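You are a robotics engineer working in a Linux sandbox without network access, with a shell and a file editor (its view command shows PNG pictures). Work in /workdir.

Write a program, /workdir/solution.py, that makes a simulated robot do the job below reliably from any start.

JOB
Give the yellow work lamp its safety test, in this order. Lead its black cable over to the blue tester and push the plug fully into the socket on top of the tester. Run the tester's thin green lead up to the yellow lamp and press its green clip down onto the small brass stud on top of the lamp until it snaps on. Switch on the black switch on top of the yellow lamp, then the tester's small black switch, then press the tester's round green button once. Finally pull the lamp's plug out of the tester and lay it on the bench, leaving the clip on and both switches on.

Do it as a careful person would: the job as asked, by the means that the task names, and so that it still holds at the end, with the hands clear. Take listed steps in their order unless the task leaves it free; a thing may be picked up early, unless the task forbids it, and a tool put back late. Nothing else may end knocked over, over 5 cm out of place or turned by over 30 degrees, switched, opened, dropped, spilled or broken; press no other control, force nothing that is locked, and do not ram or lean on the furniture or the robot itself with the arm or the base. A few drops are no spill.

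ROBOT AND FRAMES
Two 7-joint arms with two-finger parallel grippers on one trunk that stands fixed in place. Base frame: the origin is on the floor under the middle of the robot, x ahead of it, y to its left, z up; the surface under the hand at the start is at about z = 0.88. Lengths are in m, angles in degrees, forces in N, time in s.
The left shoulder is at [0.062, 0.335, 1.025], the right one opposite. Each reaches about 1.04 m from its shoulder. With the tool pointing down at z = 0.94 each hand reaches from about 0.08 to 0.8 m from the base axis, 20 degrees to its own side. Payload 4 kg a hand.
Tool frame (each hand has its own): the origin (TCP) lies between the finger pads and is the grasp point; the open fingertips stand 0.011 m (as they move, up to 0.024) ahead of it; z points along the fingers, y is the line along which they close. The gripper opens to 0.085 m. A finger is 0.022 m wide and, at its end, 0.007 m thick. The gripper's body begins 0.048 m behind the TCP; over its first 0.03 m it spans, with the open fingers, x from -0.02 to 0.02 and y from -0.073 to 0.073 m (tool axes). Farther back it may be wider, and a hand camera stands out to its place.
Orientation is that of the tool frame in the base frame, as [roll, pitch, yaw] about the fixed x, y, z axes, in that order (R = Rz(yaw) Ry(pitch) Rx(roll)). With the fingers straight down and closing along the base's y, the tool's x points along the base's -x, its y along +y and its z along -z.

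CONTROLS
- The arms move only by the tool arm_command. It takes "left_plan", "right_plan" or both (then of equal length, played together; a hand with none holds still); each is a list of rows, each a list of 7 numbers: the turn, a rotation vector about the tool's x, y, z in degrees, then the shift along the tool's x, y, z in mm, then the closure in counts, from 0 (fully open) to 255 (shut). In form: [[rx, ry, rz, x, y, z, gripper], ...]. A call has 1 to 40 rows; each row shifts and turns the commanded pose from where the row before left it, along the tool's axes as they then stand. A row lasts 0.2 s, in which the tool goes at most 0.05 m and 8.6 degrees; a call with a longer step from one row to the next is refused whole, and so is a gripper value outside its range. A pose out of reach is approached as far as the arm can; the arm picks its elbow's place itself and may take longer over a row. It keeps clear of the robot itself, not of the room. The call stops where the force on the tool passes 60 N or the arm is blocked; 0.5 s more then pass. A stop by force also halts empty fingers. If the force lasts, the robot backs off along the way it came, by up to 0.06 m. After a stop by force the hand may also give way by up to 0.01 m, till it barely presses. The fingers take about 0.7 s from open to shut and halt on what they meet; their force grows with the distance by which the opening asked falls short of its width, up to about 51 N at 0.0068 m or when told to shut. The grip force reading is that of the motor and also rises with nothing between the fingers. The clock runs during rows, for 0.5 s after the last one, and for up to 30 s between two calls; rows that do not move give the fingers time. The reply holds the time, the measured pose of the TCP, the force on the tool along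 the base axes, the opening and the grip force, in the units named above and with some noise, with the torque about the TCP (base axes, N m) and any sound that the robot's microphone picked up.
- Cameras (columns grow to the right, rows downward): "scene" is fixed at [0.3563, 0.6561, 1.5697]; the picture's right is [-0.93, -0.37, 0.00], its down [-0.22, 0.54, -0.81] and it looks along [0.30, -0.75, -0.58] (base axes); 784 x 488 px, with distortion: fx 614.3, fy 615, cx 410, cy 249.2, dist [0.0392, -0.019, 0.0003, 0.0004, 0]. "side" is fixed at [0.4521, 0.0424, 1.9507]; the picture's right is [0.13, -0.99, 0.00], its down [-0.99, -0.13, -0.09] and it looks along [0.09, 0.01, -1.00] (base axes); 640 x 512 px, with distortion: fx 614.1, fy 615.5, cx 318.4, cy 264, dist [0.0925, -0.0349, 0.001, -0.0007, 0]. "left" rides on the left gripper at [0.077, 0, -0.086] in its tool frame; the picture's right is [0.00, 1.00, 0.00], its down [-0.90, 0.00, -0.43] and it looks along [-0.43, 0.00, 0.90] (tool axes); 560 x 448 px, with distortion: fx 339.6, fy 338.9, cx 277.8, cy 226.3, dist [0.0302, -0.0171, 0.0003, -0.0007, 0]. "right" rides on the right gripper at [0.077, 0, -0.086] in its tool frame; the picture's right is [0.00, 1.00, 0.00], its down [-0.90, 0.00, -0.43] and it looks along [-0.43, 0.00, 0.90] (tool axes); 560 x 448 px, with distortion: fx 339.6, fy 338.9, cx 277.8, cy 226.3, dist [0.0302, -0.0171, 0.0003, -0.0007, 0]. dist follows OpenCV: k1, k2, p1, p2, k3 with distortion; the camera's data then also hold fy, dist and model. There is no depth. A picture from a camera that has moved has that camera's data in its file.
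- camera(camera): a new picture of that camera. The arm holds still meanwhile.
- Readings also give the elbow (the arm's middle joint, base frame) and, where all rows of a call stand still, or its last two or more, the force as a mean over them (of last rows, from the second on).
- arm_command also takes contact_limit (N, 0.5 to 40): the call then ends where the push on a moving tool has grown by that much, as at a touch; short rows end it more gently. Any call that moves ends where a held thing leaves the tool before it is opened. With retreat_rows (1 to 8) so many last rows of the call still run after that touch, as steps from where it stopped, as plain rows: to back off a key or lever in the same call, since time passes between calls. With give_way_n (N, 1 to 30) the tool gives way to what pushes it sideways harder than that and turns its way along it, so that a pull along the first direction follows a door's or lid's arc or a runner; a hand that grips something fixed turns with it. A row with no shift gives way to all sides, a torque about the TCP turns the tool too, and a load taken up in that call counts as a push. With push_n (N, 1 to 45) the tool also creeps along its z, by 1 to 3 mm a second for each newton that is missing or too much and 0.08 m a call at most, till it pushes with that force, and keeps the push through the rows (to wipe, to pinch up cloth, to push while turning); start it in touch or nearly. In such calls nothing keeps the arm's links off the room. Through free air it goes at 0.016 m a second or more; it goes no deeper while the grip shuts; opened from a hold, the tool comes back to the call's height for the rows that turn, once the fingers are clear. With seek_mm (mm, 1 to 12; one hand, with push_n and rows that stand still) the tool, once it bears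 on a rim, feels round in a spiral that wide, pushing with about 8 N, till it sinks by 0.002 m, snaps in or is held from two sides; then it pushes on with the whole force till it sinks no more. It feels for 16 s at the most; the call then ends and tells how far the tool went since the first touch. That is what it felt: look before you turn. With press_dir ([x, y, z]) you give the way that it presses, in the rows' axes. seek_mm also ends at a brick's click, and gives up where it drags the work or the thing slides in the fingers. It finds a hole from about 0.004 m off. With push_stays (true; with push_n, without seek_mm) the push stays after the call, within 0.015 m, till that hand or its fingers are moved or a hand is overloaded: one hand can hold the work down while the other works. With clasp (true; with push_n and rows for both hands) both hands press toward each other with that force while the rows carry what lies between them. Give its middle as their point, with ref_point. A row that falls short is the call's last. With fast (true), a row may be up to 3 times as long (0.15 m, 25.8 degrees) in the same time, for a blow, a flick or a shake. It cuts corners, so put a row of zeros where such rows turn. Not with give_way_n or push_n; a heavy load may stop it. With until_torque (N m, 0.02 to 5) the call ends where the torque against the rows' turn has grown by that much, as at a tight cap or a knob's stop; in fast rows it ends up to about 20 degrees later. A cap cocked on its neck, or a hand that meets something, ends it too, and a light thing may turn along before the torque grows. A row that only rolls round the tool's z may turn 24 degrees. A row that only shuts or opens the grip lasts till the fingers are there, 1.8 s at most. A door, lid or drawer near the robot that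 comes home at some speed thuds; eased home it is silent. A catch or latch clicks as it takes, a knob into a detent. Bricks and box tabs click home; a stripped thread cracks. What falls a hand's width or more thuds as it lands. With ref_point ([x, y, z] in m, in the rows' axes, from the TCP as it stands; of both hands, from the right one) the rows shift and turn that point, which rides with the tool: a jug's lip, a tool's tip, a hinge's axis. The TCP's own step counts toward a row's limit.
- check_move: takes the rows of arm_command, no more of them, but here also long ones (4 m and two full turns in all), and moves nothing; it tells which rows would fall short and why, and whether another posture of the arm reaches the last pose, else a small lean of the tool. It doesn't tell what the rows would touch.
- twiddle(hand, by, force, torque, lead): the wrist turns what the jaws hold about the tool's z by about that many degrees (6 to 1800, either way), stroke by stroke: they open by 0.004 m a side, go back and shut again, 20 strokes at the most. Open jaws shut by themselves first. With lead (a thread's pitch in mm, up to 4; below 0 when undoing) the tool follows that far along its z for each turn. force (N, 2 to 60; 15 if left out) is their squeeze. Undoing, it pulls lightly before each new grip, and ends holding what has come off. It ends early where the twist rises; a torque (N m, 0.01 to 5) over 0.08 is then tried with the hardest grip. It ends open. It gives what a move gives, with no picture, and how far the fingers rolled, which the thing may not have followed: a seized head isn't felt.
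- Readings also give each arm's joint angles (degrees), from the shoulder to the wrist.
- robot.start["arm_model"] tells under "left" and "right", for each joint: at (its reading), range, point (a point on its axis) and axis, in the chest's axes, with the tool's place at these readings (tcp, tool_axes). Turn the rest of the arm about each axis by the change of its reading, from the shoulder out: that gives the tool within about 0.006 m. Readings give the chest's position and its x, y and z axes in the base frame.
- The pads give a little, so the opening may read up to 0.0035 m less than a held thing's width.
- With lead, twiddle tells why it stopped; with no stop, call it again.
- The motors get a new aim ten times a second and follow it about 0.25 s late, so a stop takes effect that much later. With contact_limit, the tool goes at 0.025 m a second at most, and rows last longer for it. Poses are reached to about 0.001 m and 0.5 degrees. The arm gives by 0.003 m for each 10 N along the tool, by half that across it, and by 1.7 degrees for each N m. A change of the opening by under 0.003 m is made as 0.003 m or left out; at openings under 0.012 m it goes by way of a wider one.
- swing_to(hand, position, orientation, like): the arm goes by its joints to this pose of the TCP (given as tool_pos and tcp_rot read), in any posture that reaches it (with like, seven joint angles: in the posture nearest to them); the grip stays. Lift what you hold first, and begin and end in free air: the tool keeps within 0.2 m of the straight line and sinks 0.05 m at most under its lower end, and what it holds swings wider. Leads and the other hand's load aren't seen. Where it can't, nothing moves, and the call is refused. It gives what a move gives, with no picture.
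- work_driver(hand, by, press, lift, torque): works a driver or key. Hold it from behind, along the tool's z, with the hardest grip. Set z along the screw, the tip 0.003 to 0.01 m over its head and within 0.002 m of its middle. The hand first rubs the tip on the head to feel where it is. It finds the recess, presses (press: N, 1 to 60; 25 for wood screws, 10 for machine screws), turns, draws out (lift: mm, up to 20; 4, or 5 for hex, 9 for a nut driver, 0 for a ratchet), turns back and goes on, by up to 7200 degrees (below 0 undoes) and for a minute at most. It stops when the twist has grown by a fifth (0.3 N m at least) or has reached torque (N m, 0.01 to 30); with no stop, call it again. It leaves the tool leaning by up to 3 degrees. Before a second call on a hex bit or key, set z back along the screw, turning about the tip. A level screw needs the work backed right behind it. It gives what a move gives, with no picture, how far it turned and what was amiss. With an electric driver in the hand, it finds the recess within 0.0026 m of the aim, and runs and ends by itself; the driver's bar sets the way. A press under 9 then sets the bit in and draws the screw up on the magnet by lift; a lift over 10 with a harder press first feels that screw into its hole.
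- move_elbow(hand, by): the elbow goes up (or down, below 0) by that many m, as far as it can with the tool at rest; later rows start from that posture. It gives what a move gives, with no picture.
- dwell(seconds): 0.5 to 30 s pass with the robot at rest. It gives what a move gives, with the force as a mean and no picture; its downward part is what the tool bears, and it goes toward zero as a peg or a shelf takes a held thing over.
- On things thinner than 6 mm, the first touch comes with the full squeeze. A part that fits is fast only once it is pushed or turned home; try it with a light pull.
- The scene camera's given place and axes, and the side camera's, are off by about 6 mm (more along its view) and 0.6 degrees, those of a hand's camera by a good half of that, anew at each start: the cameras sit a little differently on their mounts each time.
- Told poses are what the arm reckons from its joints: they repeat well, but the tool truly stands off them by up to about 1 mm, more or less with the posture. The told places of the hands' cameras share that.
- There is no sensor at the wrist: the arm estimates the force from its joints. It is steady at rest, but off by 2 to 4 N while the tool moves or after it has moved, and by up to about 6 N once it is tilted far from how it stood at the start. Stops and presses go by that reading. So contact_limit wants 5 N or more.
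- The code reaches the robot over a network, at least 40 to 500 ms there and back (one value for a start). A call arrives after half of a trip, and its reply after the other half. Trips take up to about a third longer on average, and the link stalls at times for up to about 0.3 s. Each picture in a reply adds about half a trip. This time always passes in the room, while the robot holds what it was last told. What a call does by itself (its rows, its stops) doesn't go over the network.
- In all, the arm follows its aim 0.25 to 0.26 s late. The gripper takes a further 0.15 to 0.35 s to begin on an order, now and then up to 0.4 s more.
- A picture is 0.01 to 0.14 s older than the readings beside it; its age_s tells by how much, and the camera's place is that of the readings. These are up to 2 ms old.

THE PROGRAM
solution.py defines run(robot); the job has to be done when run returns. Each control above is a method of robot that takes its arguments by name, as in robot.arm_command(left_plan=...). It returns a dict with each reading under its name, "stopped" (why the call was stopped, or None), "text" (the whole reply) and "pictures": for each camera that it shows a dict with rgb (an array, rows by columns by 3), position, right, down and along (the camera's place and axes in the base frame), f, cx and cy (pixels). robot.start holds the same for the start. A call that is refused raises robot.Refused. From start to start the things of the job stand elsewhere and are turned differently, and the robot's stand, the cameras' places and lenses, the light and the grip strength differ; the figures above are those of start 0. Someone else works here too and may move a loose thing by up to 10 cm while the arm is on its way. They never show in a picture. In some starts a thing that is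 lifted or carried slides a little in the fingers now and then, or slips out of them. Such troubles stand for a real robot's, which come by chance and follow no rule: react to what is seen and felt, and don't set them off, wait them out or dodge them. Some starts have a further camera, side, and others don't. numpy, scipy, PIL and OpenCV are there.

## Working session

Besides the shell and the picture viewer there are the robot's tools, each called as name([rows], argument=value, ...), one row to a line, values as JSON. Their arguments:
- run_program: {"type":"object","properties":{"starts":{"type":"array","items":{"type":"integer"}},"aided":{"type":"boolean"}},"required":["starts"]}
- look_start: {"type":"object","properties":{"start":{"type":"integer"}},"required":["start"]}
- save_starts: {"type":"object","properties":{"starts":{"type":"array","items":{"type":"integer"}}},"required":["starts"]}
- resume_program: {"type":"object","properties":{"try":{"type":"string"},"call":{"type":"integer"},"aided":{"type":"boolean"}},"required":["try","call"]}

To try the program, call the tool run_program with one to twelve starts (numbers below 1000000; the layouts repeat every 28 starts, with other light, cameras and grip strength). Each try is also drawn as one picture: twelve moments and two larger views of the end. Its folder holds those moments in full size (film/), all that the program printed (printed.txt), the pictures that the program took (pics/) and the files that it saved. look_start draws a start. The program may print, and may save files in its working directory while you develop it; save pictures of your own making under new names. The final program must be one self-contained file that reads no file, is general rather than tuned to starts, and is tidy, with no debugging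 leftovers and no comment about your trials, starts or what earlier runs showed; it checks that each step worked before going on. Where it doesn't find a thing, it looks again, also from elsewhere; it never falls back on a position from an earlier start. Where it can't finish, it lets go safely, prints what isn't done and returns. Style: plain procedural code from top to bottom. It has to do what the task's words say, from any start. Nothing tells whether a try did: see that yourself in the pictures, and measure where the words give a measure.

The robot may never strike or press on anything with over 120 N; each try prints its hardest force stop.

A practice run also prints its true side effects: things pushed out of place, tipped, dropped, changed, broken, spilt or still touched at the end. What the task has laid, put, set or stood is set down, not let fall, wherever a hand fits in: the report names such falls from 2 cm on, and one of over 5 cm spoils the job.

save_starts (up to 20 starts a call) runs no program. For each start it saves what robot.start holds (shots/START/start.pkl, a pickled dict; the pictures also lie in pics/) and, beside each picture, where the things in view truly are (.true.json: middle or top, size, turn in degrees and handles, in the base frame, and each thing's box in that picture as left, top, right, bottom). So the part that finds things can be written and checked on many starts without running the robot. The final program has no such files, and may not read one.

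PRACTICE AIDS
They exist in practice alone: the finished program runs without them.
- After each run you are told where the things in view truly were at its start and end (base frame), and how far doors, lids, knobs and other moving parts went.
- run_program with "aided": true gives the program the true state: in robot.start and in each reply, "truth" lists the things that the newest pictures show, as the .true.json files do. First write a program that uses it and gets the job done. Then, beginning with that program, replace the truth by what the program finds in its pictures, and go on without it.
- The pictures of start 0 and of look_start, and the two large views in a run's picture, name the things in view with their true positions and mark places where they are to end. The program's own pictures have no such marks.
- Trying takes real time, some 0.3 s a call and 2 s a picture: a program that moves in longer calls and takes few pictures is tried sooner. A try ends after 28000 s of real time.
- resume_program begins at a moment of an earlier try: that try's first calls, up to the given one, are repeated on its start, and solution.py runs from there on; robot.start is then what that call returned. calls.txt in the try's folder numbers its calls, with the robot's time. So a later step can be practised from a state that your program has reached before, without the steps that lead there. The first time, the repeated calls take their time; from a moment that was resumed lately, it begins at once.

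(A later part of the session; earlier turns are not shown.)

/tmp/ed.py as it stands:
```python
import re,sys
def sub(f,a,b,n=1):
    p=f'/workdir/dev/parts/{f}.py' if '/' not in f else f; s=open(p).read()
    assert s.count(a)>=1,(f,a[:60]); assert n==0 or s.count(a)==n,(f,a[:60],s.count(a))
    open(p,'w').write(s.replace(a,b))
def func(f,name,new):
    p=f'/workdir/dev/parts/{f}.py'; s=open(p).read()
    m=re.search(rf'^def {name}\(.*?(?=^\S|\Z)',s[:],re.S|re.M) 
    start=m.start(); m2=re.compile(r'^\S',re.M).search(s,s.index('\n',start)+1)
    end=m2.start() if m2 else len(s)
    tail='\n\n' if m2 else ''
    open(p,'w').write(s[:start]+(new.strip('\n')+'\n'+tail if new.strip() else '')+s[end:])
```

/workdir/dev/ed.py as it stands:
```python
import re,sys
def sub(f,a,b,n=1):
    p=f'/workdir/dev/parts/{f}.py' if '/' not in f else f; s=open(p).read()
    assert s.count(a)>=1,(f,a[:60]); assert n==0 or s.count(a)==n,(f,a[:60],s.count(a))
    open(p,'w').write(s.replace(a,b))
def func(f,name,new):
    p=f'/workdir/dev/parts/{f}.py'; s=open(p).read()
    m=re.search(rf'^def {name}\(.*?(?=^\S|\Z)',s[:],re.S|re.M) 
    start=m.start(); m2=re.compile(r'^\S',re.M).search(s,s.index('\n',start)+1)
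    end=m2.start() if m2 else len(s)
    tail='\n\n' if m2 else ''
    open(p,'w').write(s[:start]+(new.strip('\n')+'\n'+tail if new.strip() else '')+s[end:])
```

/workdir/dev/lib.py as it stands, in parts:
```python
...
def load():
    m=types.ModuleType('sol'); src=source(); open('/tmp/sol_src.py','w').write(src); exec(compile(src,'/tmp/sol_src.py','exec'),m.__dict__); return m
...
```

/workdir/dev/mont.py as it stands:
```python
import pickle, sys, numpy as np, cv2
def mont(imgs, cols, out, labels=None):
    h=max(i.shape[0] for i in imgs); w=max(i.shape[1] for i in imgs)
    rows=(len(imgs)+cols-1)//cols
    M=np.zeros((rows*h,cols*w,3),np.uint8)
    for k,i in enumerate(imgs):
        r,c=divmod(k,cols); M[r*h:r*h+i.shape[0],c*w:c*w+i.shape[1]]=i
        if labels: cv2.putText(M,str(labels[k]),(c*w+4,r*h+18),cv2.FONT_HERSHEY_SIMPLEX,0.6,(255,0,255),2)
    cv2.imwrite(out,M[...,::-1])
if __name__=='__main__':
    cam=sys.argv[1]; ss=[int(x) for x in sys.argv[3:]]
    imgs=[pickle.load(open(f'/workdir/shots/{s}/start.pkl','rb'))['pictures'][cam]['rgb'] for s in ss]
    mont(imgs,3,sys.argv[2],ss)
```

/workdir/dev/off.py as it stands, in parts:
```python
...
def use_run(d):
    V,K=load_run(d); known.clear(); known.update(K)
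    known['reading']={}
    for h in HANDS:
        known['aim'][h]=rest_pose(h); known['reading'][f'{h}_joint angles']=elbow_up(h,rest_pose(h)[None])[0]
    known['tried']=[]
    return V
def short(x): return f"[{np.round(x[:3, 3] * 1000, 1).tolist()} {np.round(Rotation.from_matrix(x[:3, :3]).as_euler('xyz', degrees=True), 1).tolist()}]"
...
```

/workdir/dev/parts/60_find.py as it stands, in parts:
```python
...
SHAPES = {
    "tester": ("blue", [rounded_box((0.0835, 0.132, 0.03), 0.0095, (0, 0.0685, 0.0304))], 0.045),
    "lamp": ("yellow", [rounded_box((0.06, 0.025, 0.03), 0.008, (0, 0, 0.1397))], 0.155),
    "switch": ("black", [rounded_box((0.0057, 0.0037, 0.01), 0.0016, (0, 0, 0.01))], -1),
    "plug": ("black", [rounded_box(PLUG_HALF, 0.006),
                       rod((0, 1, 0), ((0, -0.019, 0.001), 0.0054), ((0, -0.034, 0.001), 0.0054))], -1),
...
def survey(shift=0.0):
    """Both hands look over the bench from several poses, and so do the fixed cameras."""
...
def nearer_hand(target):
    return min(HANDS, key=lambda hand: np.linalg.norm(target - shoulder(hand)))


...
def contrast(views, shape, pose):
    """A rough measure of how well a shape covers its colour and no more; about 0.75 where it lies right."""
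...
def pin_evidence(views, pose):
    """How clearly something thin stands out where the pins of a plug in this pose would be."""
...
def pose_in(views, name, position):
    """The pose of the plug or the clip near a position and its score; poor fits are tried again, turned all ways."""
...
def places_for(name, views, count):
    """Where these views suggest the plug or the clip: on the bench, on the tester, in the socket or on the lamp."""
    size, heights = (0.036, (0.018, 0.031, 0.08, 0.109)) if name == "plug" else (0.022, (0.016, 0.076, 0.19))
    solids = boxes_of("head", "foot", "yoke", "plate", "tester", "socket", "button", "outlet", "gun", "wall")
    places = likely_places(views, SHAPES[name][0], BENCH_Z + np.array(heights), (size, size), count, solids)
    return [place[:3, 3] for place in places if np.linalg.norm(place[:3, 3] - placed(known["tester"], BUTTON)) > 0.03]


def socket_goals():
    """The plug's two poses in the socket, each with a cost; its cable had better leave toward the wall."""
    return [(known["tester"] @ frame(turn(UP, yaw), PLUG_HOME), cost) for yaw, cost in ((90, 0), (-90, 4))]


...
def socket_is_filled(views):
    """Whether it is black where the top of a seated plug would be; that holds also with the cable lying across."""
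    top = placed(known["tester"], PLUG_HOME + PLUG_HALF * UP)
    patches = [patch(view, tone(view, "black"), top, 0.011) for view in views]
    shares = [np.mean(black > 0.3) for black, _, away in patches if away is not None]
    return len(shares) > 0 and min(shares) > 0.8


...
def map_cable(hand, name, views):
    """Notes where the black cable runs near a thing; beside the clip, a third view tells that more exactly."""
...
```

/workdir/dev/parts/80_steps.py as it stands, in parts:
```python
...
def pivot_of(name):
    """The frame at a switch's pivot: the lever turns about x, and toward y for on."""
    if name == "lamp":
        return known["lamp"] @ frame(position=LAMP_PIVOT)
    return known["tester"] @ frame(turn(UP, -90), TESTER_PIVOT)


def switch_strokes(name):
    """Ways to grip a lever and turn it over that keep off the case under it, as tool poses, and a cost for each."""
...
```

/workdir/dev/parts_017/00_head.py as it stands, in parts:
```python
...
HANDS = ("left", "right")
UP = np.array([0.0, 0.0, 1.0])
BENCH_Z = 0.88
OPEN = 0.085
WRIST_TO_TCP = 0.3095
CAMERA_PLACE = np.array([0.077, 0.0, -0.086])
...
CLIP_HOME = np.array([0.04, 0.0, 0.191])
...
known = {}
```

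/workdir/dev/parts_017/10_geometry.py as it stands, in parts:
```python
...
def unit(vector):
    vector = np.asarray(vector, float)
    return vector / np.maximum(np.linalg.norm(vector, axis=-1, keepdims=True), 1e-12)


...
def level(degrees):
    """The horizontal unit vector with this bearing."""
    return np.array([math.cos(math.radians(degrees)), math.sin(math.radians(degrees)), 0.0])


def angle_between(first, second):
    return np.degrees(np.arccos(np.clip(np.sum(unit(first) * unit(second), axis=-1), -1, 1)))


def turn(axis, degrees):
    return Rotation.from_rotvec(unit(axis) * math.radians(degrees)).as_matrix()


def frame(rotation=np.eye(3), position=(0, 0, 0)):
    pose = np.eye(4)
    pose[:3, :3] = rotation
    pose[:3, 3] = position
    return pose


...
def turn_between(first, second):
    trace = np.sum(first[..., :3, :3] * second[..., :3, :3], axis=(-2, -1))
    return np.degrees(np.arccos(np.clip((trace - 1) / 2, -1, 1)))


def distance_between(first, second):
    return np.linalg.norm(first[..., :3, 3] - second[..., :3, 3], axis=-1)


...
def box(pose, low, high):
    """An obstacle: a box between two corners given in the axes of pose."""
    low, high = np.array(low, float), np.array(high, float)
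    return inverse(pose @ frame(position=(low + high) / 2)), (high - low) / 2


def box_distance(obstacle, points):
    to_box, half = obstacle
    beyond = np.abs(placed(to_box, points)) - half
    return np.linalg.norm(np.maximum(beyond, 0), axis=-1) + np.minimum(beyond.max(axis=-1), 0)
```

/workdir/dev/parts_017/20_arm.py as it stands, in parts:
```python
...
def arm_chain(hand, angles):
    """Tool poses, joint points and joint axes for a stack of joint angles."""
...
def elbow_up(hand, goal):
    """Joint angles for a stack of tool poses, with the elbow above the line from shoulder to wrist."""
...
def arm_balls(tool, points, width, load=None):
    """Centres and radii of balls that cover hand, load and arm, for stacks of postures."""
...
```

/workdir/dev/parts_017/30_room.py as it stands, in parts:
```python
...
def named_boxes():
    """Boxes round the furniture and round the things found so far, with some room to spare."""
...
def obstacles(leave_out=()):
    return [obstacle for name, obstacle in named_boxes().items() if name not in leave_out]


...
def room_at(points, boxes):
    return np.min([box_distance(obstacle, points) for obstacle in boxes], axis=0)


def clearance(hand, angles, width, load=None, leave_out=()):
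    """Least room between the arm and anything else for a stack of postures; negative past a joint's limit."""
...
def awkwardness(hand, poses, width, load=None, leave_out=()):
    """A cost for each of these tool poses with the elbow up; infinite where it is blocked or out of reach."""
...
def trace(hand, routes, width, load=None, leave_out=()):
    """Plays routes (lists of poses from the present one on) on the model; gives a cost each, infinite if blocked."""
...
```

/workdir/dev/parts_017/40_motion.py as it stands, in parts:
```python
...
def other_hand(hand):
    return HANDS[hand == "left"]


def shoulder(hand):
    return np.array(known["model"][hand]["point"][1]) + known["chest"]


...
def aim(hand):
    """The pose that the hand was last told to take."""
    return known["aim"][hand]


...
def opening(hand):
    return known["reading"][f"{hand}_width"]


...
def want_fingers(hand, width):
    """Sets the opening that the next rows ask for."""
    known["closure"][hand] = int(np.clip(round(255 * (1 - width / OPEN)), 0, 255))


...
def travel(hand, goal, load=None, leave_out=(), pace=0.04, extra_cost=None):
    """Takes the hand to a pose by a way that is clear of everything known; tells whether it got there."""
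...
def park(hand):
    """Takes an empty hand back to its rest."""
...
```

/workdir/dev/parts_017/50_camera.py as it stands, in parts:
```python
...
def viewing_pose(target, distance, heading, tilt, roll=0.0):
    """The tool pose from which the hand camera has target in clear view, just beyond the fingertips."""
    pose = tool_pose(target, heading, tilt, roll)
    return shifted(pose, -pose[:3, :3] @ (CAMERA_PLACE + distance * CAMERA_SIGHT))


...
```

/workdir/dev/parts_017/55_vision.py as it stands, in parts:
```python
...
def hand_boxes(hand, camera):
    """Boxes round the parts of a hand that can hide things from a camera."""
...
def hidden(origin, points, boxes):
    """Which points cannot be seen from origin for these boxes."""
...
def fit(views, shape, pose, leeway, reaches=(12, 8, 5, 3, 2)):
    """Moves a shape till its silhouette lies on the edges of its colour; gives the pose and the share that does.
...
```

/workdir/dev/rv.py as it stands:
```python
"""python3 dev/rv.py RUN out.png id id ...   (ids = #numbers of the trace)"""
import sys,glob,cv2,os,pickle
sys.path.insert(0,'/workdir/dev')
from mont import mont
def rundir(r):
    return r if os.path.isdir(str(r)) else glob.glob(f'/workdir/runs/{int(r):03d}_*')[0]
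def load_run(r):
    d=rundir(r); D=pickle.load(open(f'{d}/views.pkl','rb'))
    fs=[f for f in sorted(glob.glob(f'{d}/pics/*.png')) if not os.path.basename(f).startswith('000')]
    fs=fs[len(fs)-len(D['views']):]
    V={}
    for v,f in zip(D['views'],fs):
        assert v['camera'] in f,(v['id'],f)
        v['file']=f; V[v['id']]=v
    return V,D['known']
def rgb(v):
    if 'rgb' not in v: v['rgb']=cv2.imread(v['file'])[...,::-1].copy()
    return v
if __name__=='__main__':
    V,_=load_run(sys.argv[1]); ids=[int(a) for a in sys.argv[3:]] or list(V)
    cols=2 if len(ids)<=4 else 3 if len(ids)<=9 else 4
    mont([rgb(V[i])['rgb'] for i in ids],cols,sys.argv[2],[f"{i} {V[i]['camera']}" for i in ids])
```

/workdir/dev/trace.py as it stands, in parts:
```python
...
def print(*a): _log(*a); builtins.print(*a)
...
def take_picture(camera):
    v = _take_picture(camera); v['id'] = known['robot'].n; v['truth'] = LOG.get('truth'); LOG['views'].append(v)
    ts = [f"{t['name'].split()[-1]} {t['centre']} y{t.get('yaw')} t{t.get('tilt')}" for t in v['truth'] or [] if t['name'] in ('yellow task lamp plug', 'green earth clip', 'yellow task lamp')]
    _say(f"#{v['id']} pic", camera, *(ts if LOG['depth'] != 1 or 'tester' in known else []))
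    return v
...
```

```bash
cd /workdir; python3 - <<'E'
import sys; sys.path.insert(0,'dev')
from ed import sub, func
sub('60_find',"score += np.clip(pin_evidence(views, pose) / 200, 0, 0.25) + (contrast(views, shape, pose) - 0.75) / 2","score += np.clip(pin_evidence(views, pose) / 200, 0, 0.25)")
sub('60_find','''each with a score: the share of its outline that fits, and a little more."""''','''each with a score: the share of its outline that fits, plus pins seen."""''')
sub('60_find',"; about 0.75 where it lies right.",".")
sub('60_find',"if not 0.15 < fits[0][0] < 0.68:","if not 0.2 < fits[0][0] < 0.68:")
func('60_find','look_at','''
def look_at(hand, target, distance, wish, load=None, leave_out=(), unseen=()):
    """A picture of target from a free pose; wish gives a cost for the direction from target to the camera.

    Where there is room, the camera stays farther off than that distance, which keeps the fingers over loops of cable.
    """
    poses = np.array([viewing_pose(target, distance + more, heading, tilt)
                      for more in (0, 0.045) for heading in range(-135, 136, 15) for tilt in range(10, 61, 10)])
    cameras = poses[:, :3, :3] @ CAMERA_PLACE + poses[:, :3, 3]
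    cost = 2 * awkwardness(hand, poses, OPEN if load is None else opening(hand), load, leave_out)
    cost += wish(unit(cameras - target)) + distance_between(poses, aim(hand)) + turn_between(poses, aim(hand)) / 150
    cost += (np.maximum(BENCH_Z + 0.15 - poses[:, 2, 3], 0) / 0.04) ** 2
    rim = target + 0.02 * np.array([level(degrees) for degrees in range(0, 360, 60)])
    screens = obstacles(leave_out + unseen) + hand_boxes(other_hand(hand), hand)[-2:]
    for index in np.flatnonzero(np.isfinite(cost)):
        cost[index] += 4 * hidden(cameras[index], rim, screens).mean()
    for index in np.argsort(cost)[:min(3, np.isfinite(cost).sum())]:
        before = known["reading"]
        if travel(hand, poses[index], load, leave_out):
            return take_picture(hand)
        if known["reading"]["stopped"] and known["reading"] is not before:
            break
    return None
''')
func('60_find','close_views','''
def two_more_views(hand, place, views):
    """Adds close views of a place: the very first from above, and each other one from well aside of those so far."""
    def apart(ways):
        sights = [view["pose"][:3, 3] - place for view in views]
        return sum((np.maximum(42 - angle_between(ways, sight), 0) / 12) ** 2 for sight in sights)

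    for _ in range(2):
        view = look_at(hand, place, 0.2, apart if views else from_above)
        if view is None:
            break
        views = views + [view]
    return views
''')
func('60_find','look_closely','''
def look_closely(name, place, least_score, follow=True):
    """Places the plug or the clip from close views of a place; tells whether it is there.

    What shows only near the rim of the pictures is followed up with new ones, and so is a doubtful fit.
    """
    hand = nearer_hand(place)
    want_fingers(hand, OPEN)
    if distance_between(aim(other_hand(hand)), frame(position=place)) < 0.35:
        park(other_hand(hand))
    views = two_more_views(hand, place, [])
    for near in places_for(name, views, 3) if views else []:
        if math.dist(near[:2], place[:2]) > (0.16 if follow else 0.06):
            continue
        pose, score = pose_in(views, name, near)
        if score < least_score - 0.12 or room_at(pose[:3, 3], obstacles()) < 0.005:
            continue
        if follow and math.dist(pose[:3, 3], place) > 0.06:
            if score > least_score and look_closely(name, pose[:3, 3], least_score, False):
                return True
            continue
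        if score < 0.6 and len(views) < 3 and not (name == "plug" and socket_is_filled(views)):
            views = two_more_views(hand, pose[:3, 3], views)
            pose, score = pose_in(views, name, pose[:3, 3])
        if score > least_score:
            known[name] = pose
            break
    if name == "plug" and name not in known and socket_is_filled(views):
        fits = [fit(views, SHAPES[name], goal, (0.001, 0.001, 0.005, 2, 2, 2)) for goal, _ in socket_goals()]
        known[name] = max(fits, key=lambda entry: entry[1])[0]
    if name in known:
        map_cable(hand, name, views)
    return name in known
''')
E
grep -n "pose_in\|socket_is_filled" runs/013_start19/trace.txt | head -12; grep -n "pose_in.*clip" runs/01[67]*/trace.txt runs/028*/trace.txt | sed 's/.*,\([0-9.]*\)).*/\1/' | sort -n | tr '\n' ' '
```

```text
44:  49.1    pose_in (v21,v24) plug [0.8, 0.245, 0.911] -> ([[793.3, 240.6, 911.5] [8.4, 1.9, 73.7]],0.726)
93: 105.3    pose_in (v48,v50) plug [0.555, -0.19, 0.989] -> ([[547.4, -194.0, 991.2] [-63.9, 0.6, -179.6]],0.456)
94: 105.3    pose_in (v48,v50) plug [0.605, -0.265, 0.96] -> ([[613.8, -277.7, 924.9] [46.2, -12.6, -90.0]],0.248)
103: 115.9    pose_in (v52,v54) plug [0.76, 0.16, 0.96] -> ([[753.1, 156.3, 970.2] [-70.2, 4.3, -142.7]],0.199)
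104: 115.9    pose_in (v52,v54) plug [0.685, 0.285, 0.898] -> ([[694.8, 291.4, 899.9] [138.7, 1.5, -26.8]],0.320)
118: 134.5    pose_in (v59,v62) plug [0.665, 0.0, 0.989] -> ([[662.0, -7.0, 997.9] [147.7, -79.4, 166.8]],0.300)
119: 134.5    pose_in (v59,v62) plug [0.745, 0.01, 0.898] -> ([[727.4, 1.4, 926.6] [-51.1, -0.1, 43.0]],0.190)
128: 146.1    pose_in (v64,v67) plug [0.545, 0.38, 0.989] -> ([[552.0, 380.7, 975.3] [17.4, 9.3, 178.3]],0.303)
129: 146.1    pose_in (v64,v67) plug [0.535, 0.515, 0.96] -> ([[535.0, 528.8, 946.6] [33.2, 9.2, 172.5]],0.257)
167: 181.4    pose_in (v87,v89) plug [0.555, -0.19, 0.989] -> ([[547.7, -194.4, 990.7] [-63.6, 0.8, 179.8]],0.439)
168: 181.4    pose_in (v87,v89) plug [0.55, -0.125, 0.96] -> ([[556.4, -130.1, 973.3] [-78.5, 12.3, 71.5]],0.242)
178: 192.4    pose_in (v91,v94) plug [0.545, 0.42, 0.96] -> ([[555.6, 404.9, 936.6] [1.7, -22.8, -0.6]],0.363)
0.605 0.717 0.747 0.751 0.759 0.763 0.772 0.781 0.797 0.804 0.808 0.819 0.822 0.824 0.826 0.838 0.840 0.850 0.850 0.855 0.856 0.858 0.864 0.865 0.868 0.876 0.876 0.876 0.877 0.879 0.884 0.884 0.886 0.888 0.888 0.888 0.891 0.893 0.896 0.896 0.905 0.906 0.907 
```

```bash
cd /workdir; python3 - <<'E'
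import sys; sys.path.insert(0,'dev')
from ed import sub, func
func('60_find','look_closely','''
def look_closely(name, place, least_score, allowance=0.0, follow=True):
    """Places the plug or the clip from close views of a place; tells whether it is there.

    Its fit needs that score, less the allowance if it lies right at the place. What shows only near the rim of the
    pictures is followed up with new ones, and so is a doubtful fit.
    """
    hand = nearer_hand(place)
    want_fingers(hand, OPEN)
    if distance_between(aim(other_hand(hand)), frame(position=place)) < 0.35:
        park(other_hand(hand))
    views = two_more_views(hand, place, [])
    in_socket = name == "plug" and socket_is_filled(views)
    for near in places_for(name, views, 3) if views else []:
        if math.dist(near[:2], place[:2]) > (0.16 if follow else 0.06):
            continue
        pose, score = pose_in(views, name, near)
        away = math.dist(pose[:3, 3], place)
        needed = 0.62 if in_socket else least_score - allowance * (away < 0.03)
        if needed - 0.12 < score < 0.6 and away < 0.06 and len(views) < 3 and not in_socket:
            views = two_more_views(hand, pose[:3, 3], views)
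            pose, score = pose_in(views, name, pose[:3, 3])
        if score > needed and room_at(pose[:3, 3], obstacles()) > 0.005:
            if away > 0.06 and follow:
                return look_closely(name, pose[:3, 3], least_score, 0.05, False)
            known[name] = pose
            break
    if in_socket and name not in known:
        fits = [fit(views, SHAPES[name], goal, (0.001, 0.001, 0.005, 2, 2, 2)) for goal, _ in socket_goals()]
        known[name] = max(fits, key=lambda entry: entry[1])[0]
    if name in known:
        map_cable(hand, name, views)
    return name in known
''')
func('60_find','find_loose','''
def find_loose(name):
    """Finds the plug or the clip: where it was last, else by the views of the whole bench, else by new ones."""
    least_score, shifts = 0.55, (None, 0.0, 0.05)
    if name in known:
        if look_closely(name, known.pop(name)[:3, 3], least_score, 0.17):
            return True
        shifts = (0.0, 0.05, -0.03)
    for shift in shifts:
        if shift is not None:
            survey(shift)
        if any(look_closely(name, place, least_score) for place in places_for(name, known["survey"], 4)[:3]):
            return True
        least_score -= 0.07
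    return False
''')
sub('60_find','''    if name == "clip" and np.sum(np.linalg.norm(known["cable"] - middle, axis=1) < 0.04) > 10:''','''    if name == "clip" and len(views) == 2 and np.sum(np.linalg.norm(known["cable"] - middle, axis=1) < 0.04) > 10:''')
E
cat dev/sec.sh; grep -n "switch_on" -A12 runs/028_start43/trace.txt | cut -c1-220 | tail -30; ls runs/028_start43 runs/028_start43/film
```

```text
#!/bin/bash
# sec.sh RUN from-regex [lines] : part of a trace, without the routine lines
awk "/$2/{f=1} f" runs/$1/trace.txt | grep -v "${SKIP:-travel \|socket_is\|likely\|move_ \|swing\|map_cable\|cable_near\|ELBOW\|stud_ev}" | sed -e 's/, /,/g' -e 's/\.0\([],]\)/\1/g' -e 's/  */ /g' -e "s/stopped in row/STOP/" -e 's/ q \[[^]]*\]//' | cut -c1-${W:-170} | head -${3:-40}
293: 257.7  switch_on lamp
294: 257.7  switch_on -> False cpu 1.7
295-Not done: switch the lamp on
296-Not done: switch the tester on
297-Not done: press the test button
298-Not done: unplug the lamp and lay the plug on the bench
299-Not done: see that the clip and both switches are still on
300- 264.1  #132 arm_c R 17  [422.7, -360.0, 1272.4] [179.7, -34.4, 0.3] q [33, -18, 24, 88, 12, 75, -8] F [1.5, -0.1, -0.6] w 0.0389 
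301- 265.3  #133 arm_c R 3  [422.7, -360.0, 1272.1] [179.6, -34.4, 0.3] q [33, -18, 24, 88, 13, 75, -8] F [1.4, -0.1, -0.7] w 0.0389 
302- 266.3  #134 arm_c R 2  [419.6, -359.6, 1269.9] [179.9, -35.2, 0.2] q [33, -19, 23, 89, 13, 74, -8] F [1.6, -0.1, 0.3] w 0.0389 
303- 266.3  travel right [[420.0, -360.0, 1270.0] [180.0, -35.0, 0.0]] -> True cpu 0.7
304- 268.8  #135 swing R 0  [419.8, -360.0, 1269.9] [179.9, -35.1, 0.1] q [-7, -16, 1, 89, -5, 73, 9] F [0.0, -0.3, 0.5] w 0.0389 
runs/028_start43:
calls.txt
film
film.png
pics
printed.txt
solution.py
trace.txt
views.pkl

runs/028_start43/film:
00_0s.png
01_18s.png
02_38s.png
03_57s.png
04_75s.png
05_87s.png
06_113s.png
07_138s.png
08_163s.png
09_191s.png
10_230s.png
11_269s.png
```

```bash
cd /workdir; cat > /tmp/s1.py <<'E'
exec(open('/workdir/dev/off.py').read())
V=use_run('/workdir/runs/028_start43')
print(short(known['lamp']),short(known['tester']),short(known['clip']),short(known['plug']))
strokes,sc=switch_strokes('lamp'); poses=pivot_of('lamp')@strokes
print(len(strokes))
from collections import Counter
for hand in HANDS:
    C=Counter(); rows=[]
    for s,c in zip(poses,sc):
        worst=None
        for p in s:
            w=np.linalg.norm(p[:3,3]-WRIST_TO_TCP*p[:3,2]-shoulder(hand))
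            q=elbow_up(hand,p[None]); tool,pt,_=arm_chain(hand,q); ce,r=arm_balls(tool,pt,0.022)
            b=min(((box_distance(b,ce)[0]-r).min(),n) for n,b in named_boxes().items() if n not in ('lamp switch','lamp head'))
            if w>0.725: b=(0.725-w,'reach')
            elif p[2,2]>0.3: b=(-0.1,'up')
            elif abs(q[0,5])<12: b=(-0.001,'sing')
            elif clearance(hand,q,0.022,None,('lamp switch','lamp head','other arm'))[0]<-0.5: b=(-0.01,'limit')
            if worst is None or b<worst: worst=b
        C[worst[1]]+=1; rows.append((worst,short(s[1]),c))
    print(hand,C); rows.sort(reverse=True)
    for r in rows[:8]: print(r)
E
python3 /tmp/s1.py
```

```text
[[714.6, 42.5, 880.1] [-0.0, -0.0, -168.3]] [[599.7, -245.5, 879.8] [-0.0, 0.0, -0.1]] [[675.5, 34.3, 1071.1] [0.0, 0.0, -50.0]] [[599.8, -245.4, 988.8] [0.0, 0.0, 89.9]]
824
left Counter({'reach': 689, 'clip': 70, 'other lamp head': 35, 'other lamp switch': 24, 'up': 4, 'other lamp yoke': 2})
((np.float64(-0.0035588007498745557), 'clip'), '[[709.8, 66.1, 1070.2] [180.0, -72.0, -78.2]]', np.float64(3.6000000000000005))
((np.float64(-0.004327207532740589), 'clip'), '[[709.9, 65.4, 1071.8] [180.0, -66.0, -78.2]]', np.float64(3.6000000000000005))
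((np.float64(-0.004327208251089126), 'clip'), '[[709.9, 65.4, 1071.8] [-180.0, 66.0, 101.8]]', np.float64(3.6000000000000005))
((np.float64(-0.004387669216892183), 'clip'), '[[706.5, 64.7, 1079.7] [157.9, -48.4, -34.8]]', np.float64(4.53301270189222))
((np.float64(-0.004387673336001681), 'clip'), '[[706.5, 64.7, 1079.7] [-157.9, 48.4, 145.2]]', np.float64(4.53301270189222))
((np.float64(-0.005660723808636539), 'clip'), '[[705.6, 65.3, 1078.3] [154.9, -53.9, -30.9]]', np.float64(4.53301270189222))
((np.float64(-0.005660726509250756), 'clip'), '[[705.6, 65.3, 1078.3] [-154.9, 53.9, 149.1]]', np.float64(4.53301270189222))
((np.float64(-0.005681061907688733), 'clip'), '[[708.2, 64.6, 1077.6] [167.7, -52.5, -55.4]]', np.float64(4.15))
right Counter({'reach': 732, 'clip': 88, 'plug': 2, 'tester': 2})
((np.float64(-0.005374276504047872), 'clip'), '[[703.6, 53.5, 1083.6] [-152.9, 17.9, -125.7]]', np.float64(4.53301270189222))
((np.float64(-0.00537429711735091), 'clip'), '[[703.6, 53.5, 1083.6] [152.9, -17.9, 54.3]]', np.float64(4.53301270189222))
((np.float64(-0.0055383565128190055), 'clip'), '[[703.6, 53.5, 1083.6] [-152.9, 17.9, -125.7]]', np.float64(2.53301270189222))
((np.float64(-0.005538367674143537), 'clip'), '[[703.6, 53.5, 1083.6] [152.9, -17.9, 54.3]]', np.float64(2.53301270189222))
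((np.float64(-0.009234640785956578), 'clip'), '[[705.7, 51.1, 1082.9] [-158.7, 12.9, -114.2]]', np.float64(4.4))
((np.float64(-0.00923466163098808), 'clip'), '[[705.7, 51.1, 1082.9] [158.7, -12.9, 65.8]]', np.float64(4.4))
((np.float64(-0.009386298865215055), 'clip'), '[[705.7, 51.1, 1082.9] [-158.7, 12.9, -114.2]]', np.float64(2.4000000000000004))
((np.float64(-0.009386311663887622), 'clip'), '[[705.7, 51.1, 1082.9] [158.7, -12.9, 65.8]]', np.float64(2.4000000000000004))
```

View /workdir/runs/028_start43/film/11_269s.png

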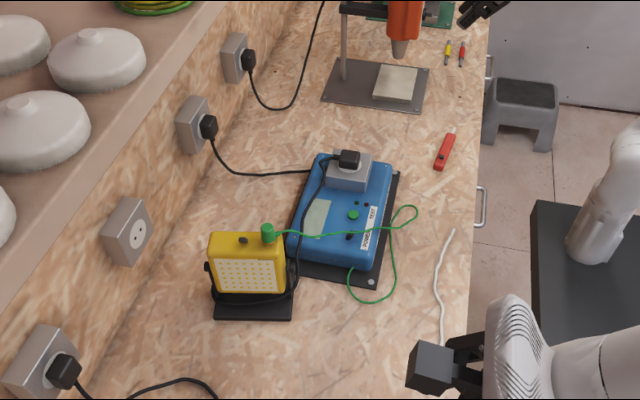

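```bash
cd /workdir; python3 - <<'E'
import glob,re,numpy as np,sys,pickle
sys.path.insert(0,'dev')
from rv import load_run
out=[]
for d in sorted(glob.glob('runs/01[367]_*')+glob.glob('runs/028*'),key=lambda d:int(d.split('start')[1])%28):
    try: K=pickle.load(open(d+'/views.pkl','rb'))['known']
    except Exception: continue
    T=open(d+'/trace.txt').read(); m=re.search(r'lamp \[([^]]*)\] y([-\d.]+)',T)
    L=K['lamp']; t=K['tester']
    print(d[5:],int(d.split('start')[1])%28,'tester',np.round(t[:2,3],2),'lamp0',m and (m[1],m[2]),'end',np.round(L[:2,3],3),round(np.degrees(np.arctan2(L[1,0],L[0,0]))))
E
```

```text
016_start1 1 tester [ 0.65 -0.19] lamp0 ('0.545, 0.397, 0.967', '105.0') end [0.551 0.388] 116
013_start1 1 tester [ 0.65 -0.19] lamp0 ('0.545, 0.397, 0.967', '105.0') end [0.546 0.396] 104
016_start2 2 tester [ 0.55 -0.2 ] lamp0 ('0.548, 0.254, 0.967', '-26.0') end [0.549 0.255] -26
016_start3 3 tester [ 0.55 -0.19] lamp0 ('0.598, 0.276, 0.967', '106.0') end [0.599 0.277] 107
013_start3 3 tester [ 0.55 -0.19] lamp0 ('0.598, 0.276, 0.967', '106.0') end [0.624 0.268] 141
016_start4 4 tester [ 0.55 -0.15] lamp0 ('0.614, 0.165, 0.967', '-173.0') end [0.615 0.165] -173
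017_start4 4 tester [ 0.55 -0.15] lamp0 ('0.614, 0.165, 0.967', '-173.0') end [0.62  0.169] -179
028_start32 4 tester [ 0.55 -0.15] lamp0 ('0.614, 0.165, 0.967', '-173.0') end [0.638 0.139] -172
016_start5 5 tester [ 0.55 -0.25] lamp0 ('0.434, 0.33, 0.967', '-139.0') end [0.433 0.331] -139
016_start6 6 tester [ 0.65 -0.2 ] lamp0 ('0.494, 0.356, 0.967', '-163.0') end [0.494 0.357] -162
017_start7 7 tester [ 0.55 -0.19] lamp0 ('0.55, 0.272, 0.967', '169.0') end [0.551 0.273] 169
016_start7 7 tester [ 0.55 -0.19] lamp0 ('0.55, 0.272, 0.967', '169.0') end [0.55  0.272] 169
028_start35 7 tester [ 0.55 -0.19] lamp0 ('0.55, 0.272, 0.967', '169.0') end [0.549 0.274] 169
016_start8 8 tester [ 0.65 -0.19] lamp0 ('0.539, 0.28, 0.967', '72.0') end [0.537 0.249] 24
013_start8 8 tester [ 0.65 -0.2 ] lamp0 ('0.539, 0.28, 0.967', '72.0') end [0.556 0.242] 45
016_start9 9 tester [ 0.65 -0.2 ] lamp0 ('0.503, 0.35, 0.967', '1.0') end [0.512 0.313] -27
017_start10 10 tester [ 0.6  -0.24] lamp0 ('0.555, 0.208, 0.967', '13.0') end [0.559 0.188] -2
028_start38 10 tester [ 0.6  -0.25] lamp0 ('0.555, 0.208, 0.967', '13.0') end [0.556 0.208] 13
017_start11 11 tester [ 0.65 -0.25] lamp0 ('0.882, 0.081, 0.967', '83.0') end [0.881 0.08 ] 94
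028_start39 11 tester [ 0.65 -0.24] lamp0 ('0.882, 0.081, 0.967', '83.0') end [0.883 0.079] 95
017_start12 12 tester [ 0.55 -0.15] lamp0 ('0.628, 0.284, 0.967', '110.0') end [0.628 0.283] 111
013_start13 13 tester [ 0.55 -0.19] lamp0 ('0.61, 0.126, 0.967', '88.0') end [0.609 0.126] 88
017_start14 14 tester [ 0.65 -0.24] lamp0 ('0.696, 0.152, 0.967', '108.0') end [0.697 0.151] 107
013_start15 15 tester [ 0.6  -0.24] lamp0 ('0.718, 0.075, 0.967', '167.0') end [0.717 0.075] 167
016_start15 15 tester [ 0.6  -0.24] lamp0 ('0.718, 0.075, 0.967', '167.0') end [0.764 0.014] 105
028_start43 15 tester [ 0.6  -0.25] lamp0 ('0.718, 0.075, 0.967', '167.0') end [0.715 0.042] -168
017_start16 16 tester [ 0.65 -0.19] lamp0 ('0.867, 0.073, 0.967', '110.0') end [0.866 0.071] 114
028_start44 16 tester [ 0.65 -0.19] lamp0 ('0.867, 0.073, 0.967', '110.0') end [0.867 0.075] 116
013_start18 18 tester [ 0.65 -0.19] lamp0 ('0.55, 0.278, 0.967', '0.0') end [0.549 0.277] 0
017_start19 19 tester [ 0.55 -0.19] lamp0 ('0.746, 0.103, 0.967', '-162.0') end [0.722 0.061] -140
013_start19 19 tester [ 0.55 -0.19] lamp0 ('0.746, 0.103, 0.967', '-162.0') end [0.72 0.06] -137
016_start19 19 tester [ 0.55 -0.19] lamp0 ('0.746, 0.103, 0.967', '-162.0') end [0.721 0.058] -135
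028_start47 19 tester [ 0.55 -0.19] lamp0 ('0.746, 0.103, 0.967', '-162.0') end [0.725 0.057] -140
013_start20 20 tester [ 0.55 -0.24] lamp0 ('0.765, 0.007, 0.967', '-55.0') end [0.765 0.007] -55
017_start20 20 tester [ 0.55 -0.25] lamp0 ('0.765, 0.007, 0.967', '-55.0') end [0.765 0.007] -55
016_start20 20 tester [ 0.55 -0.25] lamp0 ('0.765, 0.007, 0.967', '-55.0') end [0.765 0.007] -56
028_start48 20 tester [ 0.55 -0.24] lamp0 ('0.765, 0.007, 0.967', '-55.0') end [ 0.758 -0.012] -39
013_start21 21 tester [ 0.55 -0.19] lamp0 ('0.409, 0.338, 0.967', '9.0') end [0.417 0.316] -8
017_start22 22 tester [ 0.6  -0.19] lamp0 ('0.846, 0.197, 0.967', '-6.0') end [0.844 0.198] -6
013_start23 23 tester [ 0.6  -0.19] lamp0 ('0.477, 0.39, 0.967', '109.0') end [0.476 0.389] 109
017_start24 24 tester [ 0.6  -0.19] lamp0 ('0.664, 0.236, 0.967', '126.0') end [0.663 0.236] 128
017_start25 25 tester [ 0.65 -0.25] lamp0 ('0.526, 0.259, 0.967', '91.0') end [0.527 0.259] 91
013_start26 26 tester [ 0.55 -0.24] lamp0 ('0.529, 0.165, 0.967', '-178.0') end [0.527 0.164] -178
013_start27 27 tester [ 0.6 -0.2] lamp0 ('0.498, 0.218, 0.967', '169.0') end [0.498 0.218] 168
```

```bash
cd /workdir; cat > /tmp/s2.py <<'E'
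import os; os.environ['OMP_NUM_THREADS']='1'; os.environ['OPENBLAS_NUM_THREADS']='1'
exec(open('/workdir/dev/off.py').read())
import multiprocessing as mp
V=use_run('/workdir/runs/028_start43'); known.pop('other lamp')
mode=sys.argv[1]
_nb=named_boxes
if mode!='0':
    def named_boxes():
        b=_nb(); b['clip']=box(known['lamp']@frame(position=CLIP_HOME),(-0.0105,-0.009,-0.017),(0.0105,0.009,0.0165)); return b
strokes,sc=switch_strokes('lamp')
if mode=='2':
    strokes=np.concatenate([strokes@frame(position=(dx,0,0)) for dx in (0,-0.006,0.006)]); sc=np.r_[sc,sc+.5,sc+.5]
def one(a):
    x,y,yaw=a
    known['lamp']=frame(turn(UP,yaw),(x,y,BENCH_Z)); known['clip']=known['lamp']@frame(turn(UP,30),CLIP_HOME)
    poses=pivot_of('lamp')@strokes; best=np.inf
    for hand in HANDS:
        ok=(np.linalg.norm(poses[...,:3,3]-WRIST_TO_TCP*poses[...,:3,2]-shoulder(hand),axis=-1)<0.725).all(1)
        if ok.any():
            c=awkwardness(hand,poses[ok].reshape(-1,4,4),0.022,None,('lamp switch','lamp head','other arm')).reshape(ok.sum(),-1).mean(1)+sc[ok]; best=min(best,c.min())
    return best
yaws=[90,120,135,150,165,180,195,210,225,240,270]
print('x y  ',yaws)
with mp.Pool(2) as P:
  for x,y in [(0.68,0.04),(0.715,0.04),(0.75,0.04),(0.8,0.04),(0.86,0.04),(0.75,0.15),(0.8,0.15),(0.86,0.15)]:
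    print(x,y,' '.join('%5.1f'%c for c in P.map(one,[(x,y,w) for w in yaws])),flush=True)
E
for m in 0 1 2; do python3 /tmp/s2.py $m; done
```

```text
x y   [90, 120, 135, 150, 165, 180, 195, 210, 225, 240, 270]
0.68 0.04   3.5   3.6   3.7   2.8   2.8   3.0   2.9   2.9   3.3   3.8   3.2
0.715 0.04   3.7   4.1   3.9   5.3   2.9   5.1   3.1   3.0   3.4   3.7   3.3
0.75 0.04   3.8   4.2   4.1   3.7   5.2   5.4   5.3   3.2   3.4   3.7   3.4
0.8 0.04   3.9   6.1   5.7   5.8   inf   inf   5.4   3.6   3.6   3.9   3.6
0.86 0.04   4.3   6.5   6.1   inf   inf   inf   inf   5.8   3.9   4.1   4.4
0.75 0.15   3.6   3.3   4.5   5.8   2.9   3.0   5.2   3.0   3.2   3.6   4.1
0.8 0.15   4.0   4.6   4.7   inf   inf   inf   5.3   3.5   3.3   3.6   4.4
0.86 0.15   4.3   6.7   inf   inf   inf   inf   inf   inf   3.8   3.9   4.4
x y   [90, 120, 135, 150, 165, 180, 195, 210, 225, 240, 270]
0.68 0.04   3.3   3.5   3.5   2.7   2.7   3.0   2.8   2.8   3.2   3.6   3.1
0.715 0.04   3.5   4.0   3.8   3.3   2.8   4.6   3.0   3.0   3.4   3.7   3.2
0.75 0.04   3.5   4.1   3.8   3.6   5.2   4.9   4.8   3.1   3.4   3.7   3.3
0.8 0.04   3.7   4.2   5.6   5.7   inf   inf   4.8   3.5   3.5   3.8   3.5
0.86 0.04   4.2   6.4   6.0   inf   inf   inf   inf   5.1   3.8   4.1   4.4
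0.75 0.15   3.5   3.2   4.4   5.7   2.8   2.9   4.6   2.9   3.1   3.5   4.0
0.8 0.15   3.8   4.5   4.6   inf   inf   inf   4.7   3.4   3.2   3.6   4.4
0.86 0.15   4.1   6.6   inf   inf   inf   inf   inf   inf   3.8   3.8   4.3
x y   [90, 120, 135, 150, 165, 180, 195, 210, 225, 240, 270]
0.68 0.04   3.3   3.5   3.4   2.7   2.7   3.0   2.8   2.8   3.2   3.1   3.1
0.715 0.04   3.5   4.0   3.8   3.3   2.8   3.1   3.0   3.0   3.4   3.2   3.2
0.75 0.04   3.5   4.1   3.8   3.6   5.2   3.9   3.2   3.1   3.4   3.4   3.3
0.8 0.04   3.7   4.2   4.5   5.7   inf   inf   3.4   3.5   3.5   3.8   3.5
0.86 0.04   4.2   6.4   6.0   inf   inf   inf   inf   3.7   3.8   4.1   4.4
0.75 0.15   3.5   3.2   4.4   5.7   2.8   2.9   3.1   2.9   3.1   3.5   3.8
0.8 0.15   3.8   4.5   4.6   inf   inf   inf   3.3   3.4   3.2   3.6   4.0
0.86 0.15   4.1   6.6   inf   inf   inf   inf   inf   inf   3.8   3.8   4.3
```

```bash
cd /workdir; SKIP="travel \|socket_is\|likely\|move_ \|swing\|map_cable\|cable_near\|ELBOW\|stud_ev\|arm_c\|fit " dev/sec.sh 028_start43 "find_loose plug" 60
```

```text
 29.8 find_loose plug
 39.0 #21 pic left plug [0.796,0.187,0.902] y-40.0 t1 lamp [0.718,0.075,0.967] y167.0 t0 clip [0.52,0.07,0.897] y-90.0 t0
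 44.8 #24 pic left plug [0.796,0.187,0.902] y-40.0 t1 lamp [0.718,0.075,0.967] y167.0 t0 clip [0.52,0.07,0.897] y-90.0 t0
 44.8 pose_in (v21,v24) plug [0.8,0.19,0.911] -> ([[795.4,187.2,911.3] [0.5,0.3,-39.4]],0.854)
 44.8 find_loose -> True cpu 2.9
 44.8 take_hold plug (([[599.8,-245.4,988.8] [0,0,89.9]],0),([[599.8,-245.4,988.8] [-0,-0,-90.1]],4))
 44.8 plan_carry plug (([[599.8,-245.4,988.8] [0,0,89.9]],0),([[599.8,-245.4,988.8] [-0,-0,-90.1]],4)) -> ((left,[[-4.6,-35,18.3] [165,0,90]],0.010),(left,[[-9,-35,16.5] 
 50.4 close_on left plug [[-4.6,-35,18.3] [165,0,90]] 0.010
 50.4 #26 pic left plug [0.796,0.187,0.902] y-40.0 t1 lamp [0.718,0.075,0.967] y167.0 t0 clip [0.52,0.07,0.897] y-90.0 t0
 54.8 close_on -> True
 54.8 take_hold -> left cpu 0.6
 54.8 insert_plug left
 56.5 lead_round_lamp left [[599.8,-245.4,988.8] [0,0,89.9]]
 56.5 lead_round_lamp -> True
 56.5 insert_plug -> False
 56.5 put_away left plug
 56.5 lay_down left plug
 56.5 best_goal left plug (([[500.4,44.8,910.6] [0,0,0]],3.792),([[500.4,44.8,910.6] [0,0,45]],3.089),([[500.4,44.8,910.6] [0,0,90]],2.667)..60) -> [[500.4,44.8,910.6] [0
 68.8 lay_down -> None cpu 0.6
 68.8 survey
 75.4 #38 pic scene plug [0.535,0.058,0.903] y-91.0 t2 lamp [0.718,0.075,0.967] y167.0 t0
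 75.4 #39 pic side plug [0.535,0.058,0.903] y-91.0 t2 lamp [0.718,0.075,0.967] y167.0 t0
 78.7 #41 pic left plug [0.535,0.058,0.903] y-91.0 t2 lamp [0.718,0.075,0.967] y167.0 t0 clip [0.514,0.092,0.891] y-161.0 t94
 78.7 #42 pic right plug [0.535,0.058,0.903] y-91.0 t2 lamp [0.718,0.075,0.967] y167.0 t0 clip [0.514,0.092,0.891] y-161.0 t94
 81.8 #44 pic left plug [0.535,0.058,0.903] y-91.0 t2 lamp [0.718,0.075,0.967] y167.0 t0 clip [0.514,0.092,0.891] y-161.0 t94
 81.8 #45 pic right plug [0.535,0.058,0.903] y-91.0 t2 lamp [0.718,0.075,0.967] y167.0 t0 clip [0.514,0.092,0.891] y-161.0 t94
 83.8 #47 pic left plug [0.535,0.058,0.903] y-91.0 t2 lamp [0.718,0.075,0.967] y167.0 t0 clip [0.514,0.092,0.891] y-161.0 t94
 83.8 #48 pic right plug [0.535,0.058,0.903] y-91.0 t2 lamp [0.718,0.075,0.967] y167.0 t0 clip [0.514,0.092,0.891] y-161.0 t94
 85.6 #50 pic left plug [0.535,0.058,0.903] y-91.0 t2 lamp [0.718,0.075,0.967] y167.0 t0 clip [0.514,0.092,0.891] y-161.0 t94
 85.6 #51 pic right plug [0.535,0.058,0.903] y-91.0 t2 lamp [0.718,0.075,0.967] y167.0 t0 clip [0.514,0.092,0.891] y-161.0 t94
 87.1 find_lamp (v38,v39,v41..10)
 87.1 find_lamp -> True
 87.1 survey -> None cpu 1.4
 87.1 put_away -> None cpu 1.9
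 87.1 find_loose plug
 92.8 #55 pic left plug [0.535,0.058,0.903] y-91.0 t2 lamp [0.718,0.075,0.967] y167.0 t0 clip [0.514,0.092,0.891] y-161.0 t94
 96.4 #57 pic left plug [0.535,0.058,0.903] y-91.0 t2 lamp [0.718,0.075,0.967] y167.0 t0 clip [0.514,0.092,0.891] y-161.0 t94
 96.4 pose_in (v55,v57) plug [0.535,0.065,0.911] -> ([[534.5,57.6,911.4] [1.8,1.9,-91.2]],0.647) cpu 1.1
 96.4 find_loose -> True cpu 2.7
 96.4 take_hold plug (([[599.8,-245.4,988.8] [0,0,89.9]],0),([[599.8,-245.4,988.8] [-0,-0,-90.1]],4))
 96.4 plan_carry plug (([[599.8,-245.4,988.8] [0,0,89.9]],0),([[599.8,-245.4,988.8] [-0,-0,-90.1]],4)) -> ((right,[[-0,-2.2,12.5] [180,10,-90]],0.036),(right,[[-0,-4.9,13
 114.8 close_on right plug [[-0,-2.2,12.5] [180,10,-90]] 0.036
 114.8 #62 pic right plug [0.535,0.058,0.903] y-91.0 t2 lamp [0.718,0.075,0.967] y167.0 t0 clip [0.514,0.092,0.891] y-161.0 t94
 114.8 spread_cable right plug [[531.7,58.1,923.2] [178.3,11.7,178.6]] 0.036
 118.4 spread_cable -> None
 122.4 close_on -> True
 122.4 take_hold -> right cpu 3.3
 122.4 insert_plug right
 122.4 best_goal right plug (([[599.8,-245.4,988.8] [0,0,89.9]],0),([[599.8,-245.4,988.8] [-0,-0,-90.1]],4)) -> [[599.8,-245.4,988.8] [0,0,89.9]]
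 124.2 lead_round_lamp right [[599.8,-245.4,988.8] [0,0,89.9]]
 124.2 lead_round_lamp -> True
 124.2 trail_cable right [[599.8,-245.4,988.8] [0,0,89.9]]
 130.7 trail_cable -> None cpu 0.5
 137.8 #71 pic left plug [0.597,-0.244,1.022] y91.0 t0 lamp [0.715,0.043,0.967] y-168.0 t0 clip [0.514,0.092,0.891] y-161.0 t94
 137.8 #72 pic right plug [0.597,-0.244,1.022] y91.0 t0 lamp [0.715,0.043,0.967] y-168.0 t0 clip [0.514,0.092,0.891] y-161.0 t94
 137.8 check_hold right plug (v72,v71)
 137.8 check_hold -> None
 140.2 push_plug_home right
 150.0 push_plug_home -> True
 150.0 insert_plug -> True cpu 1.7
```

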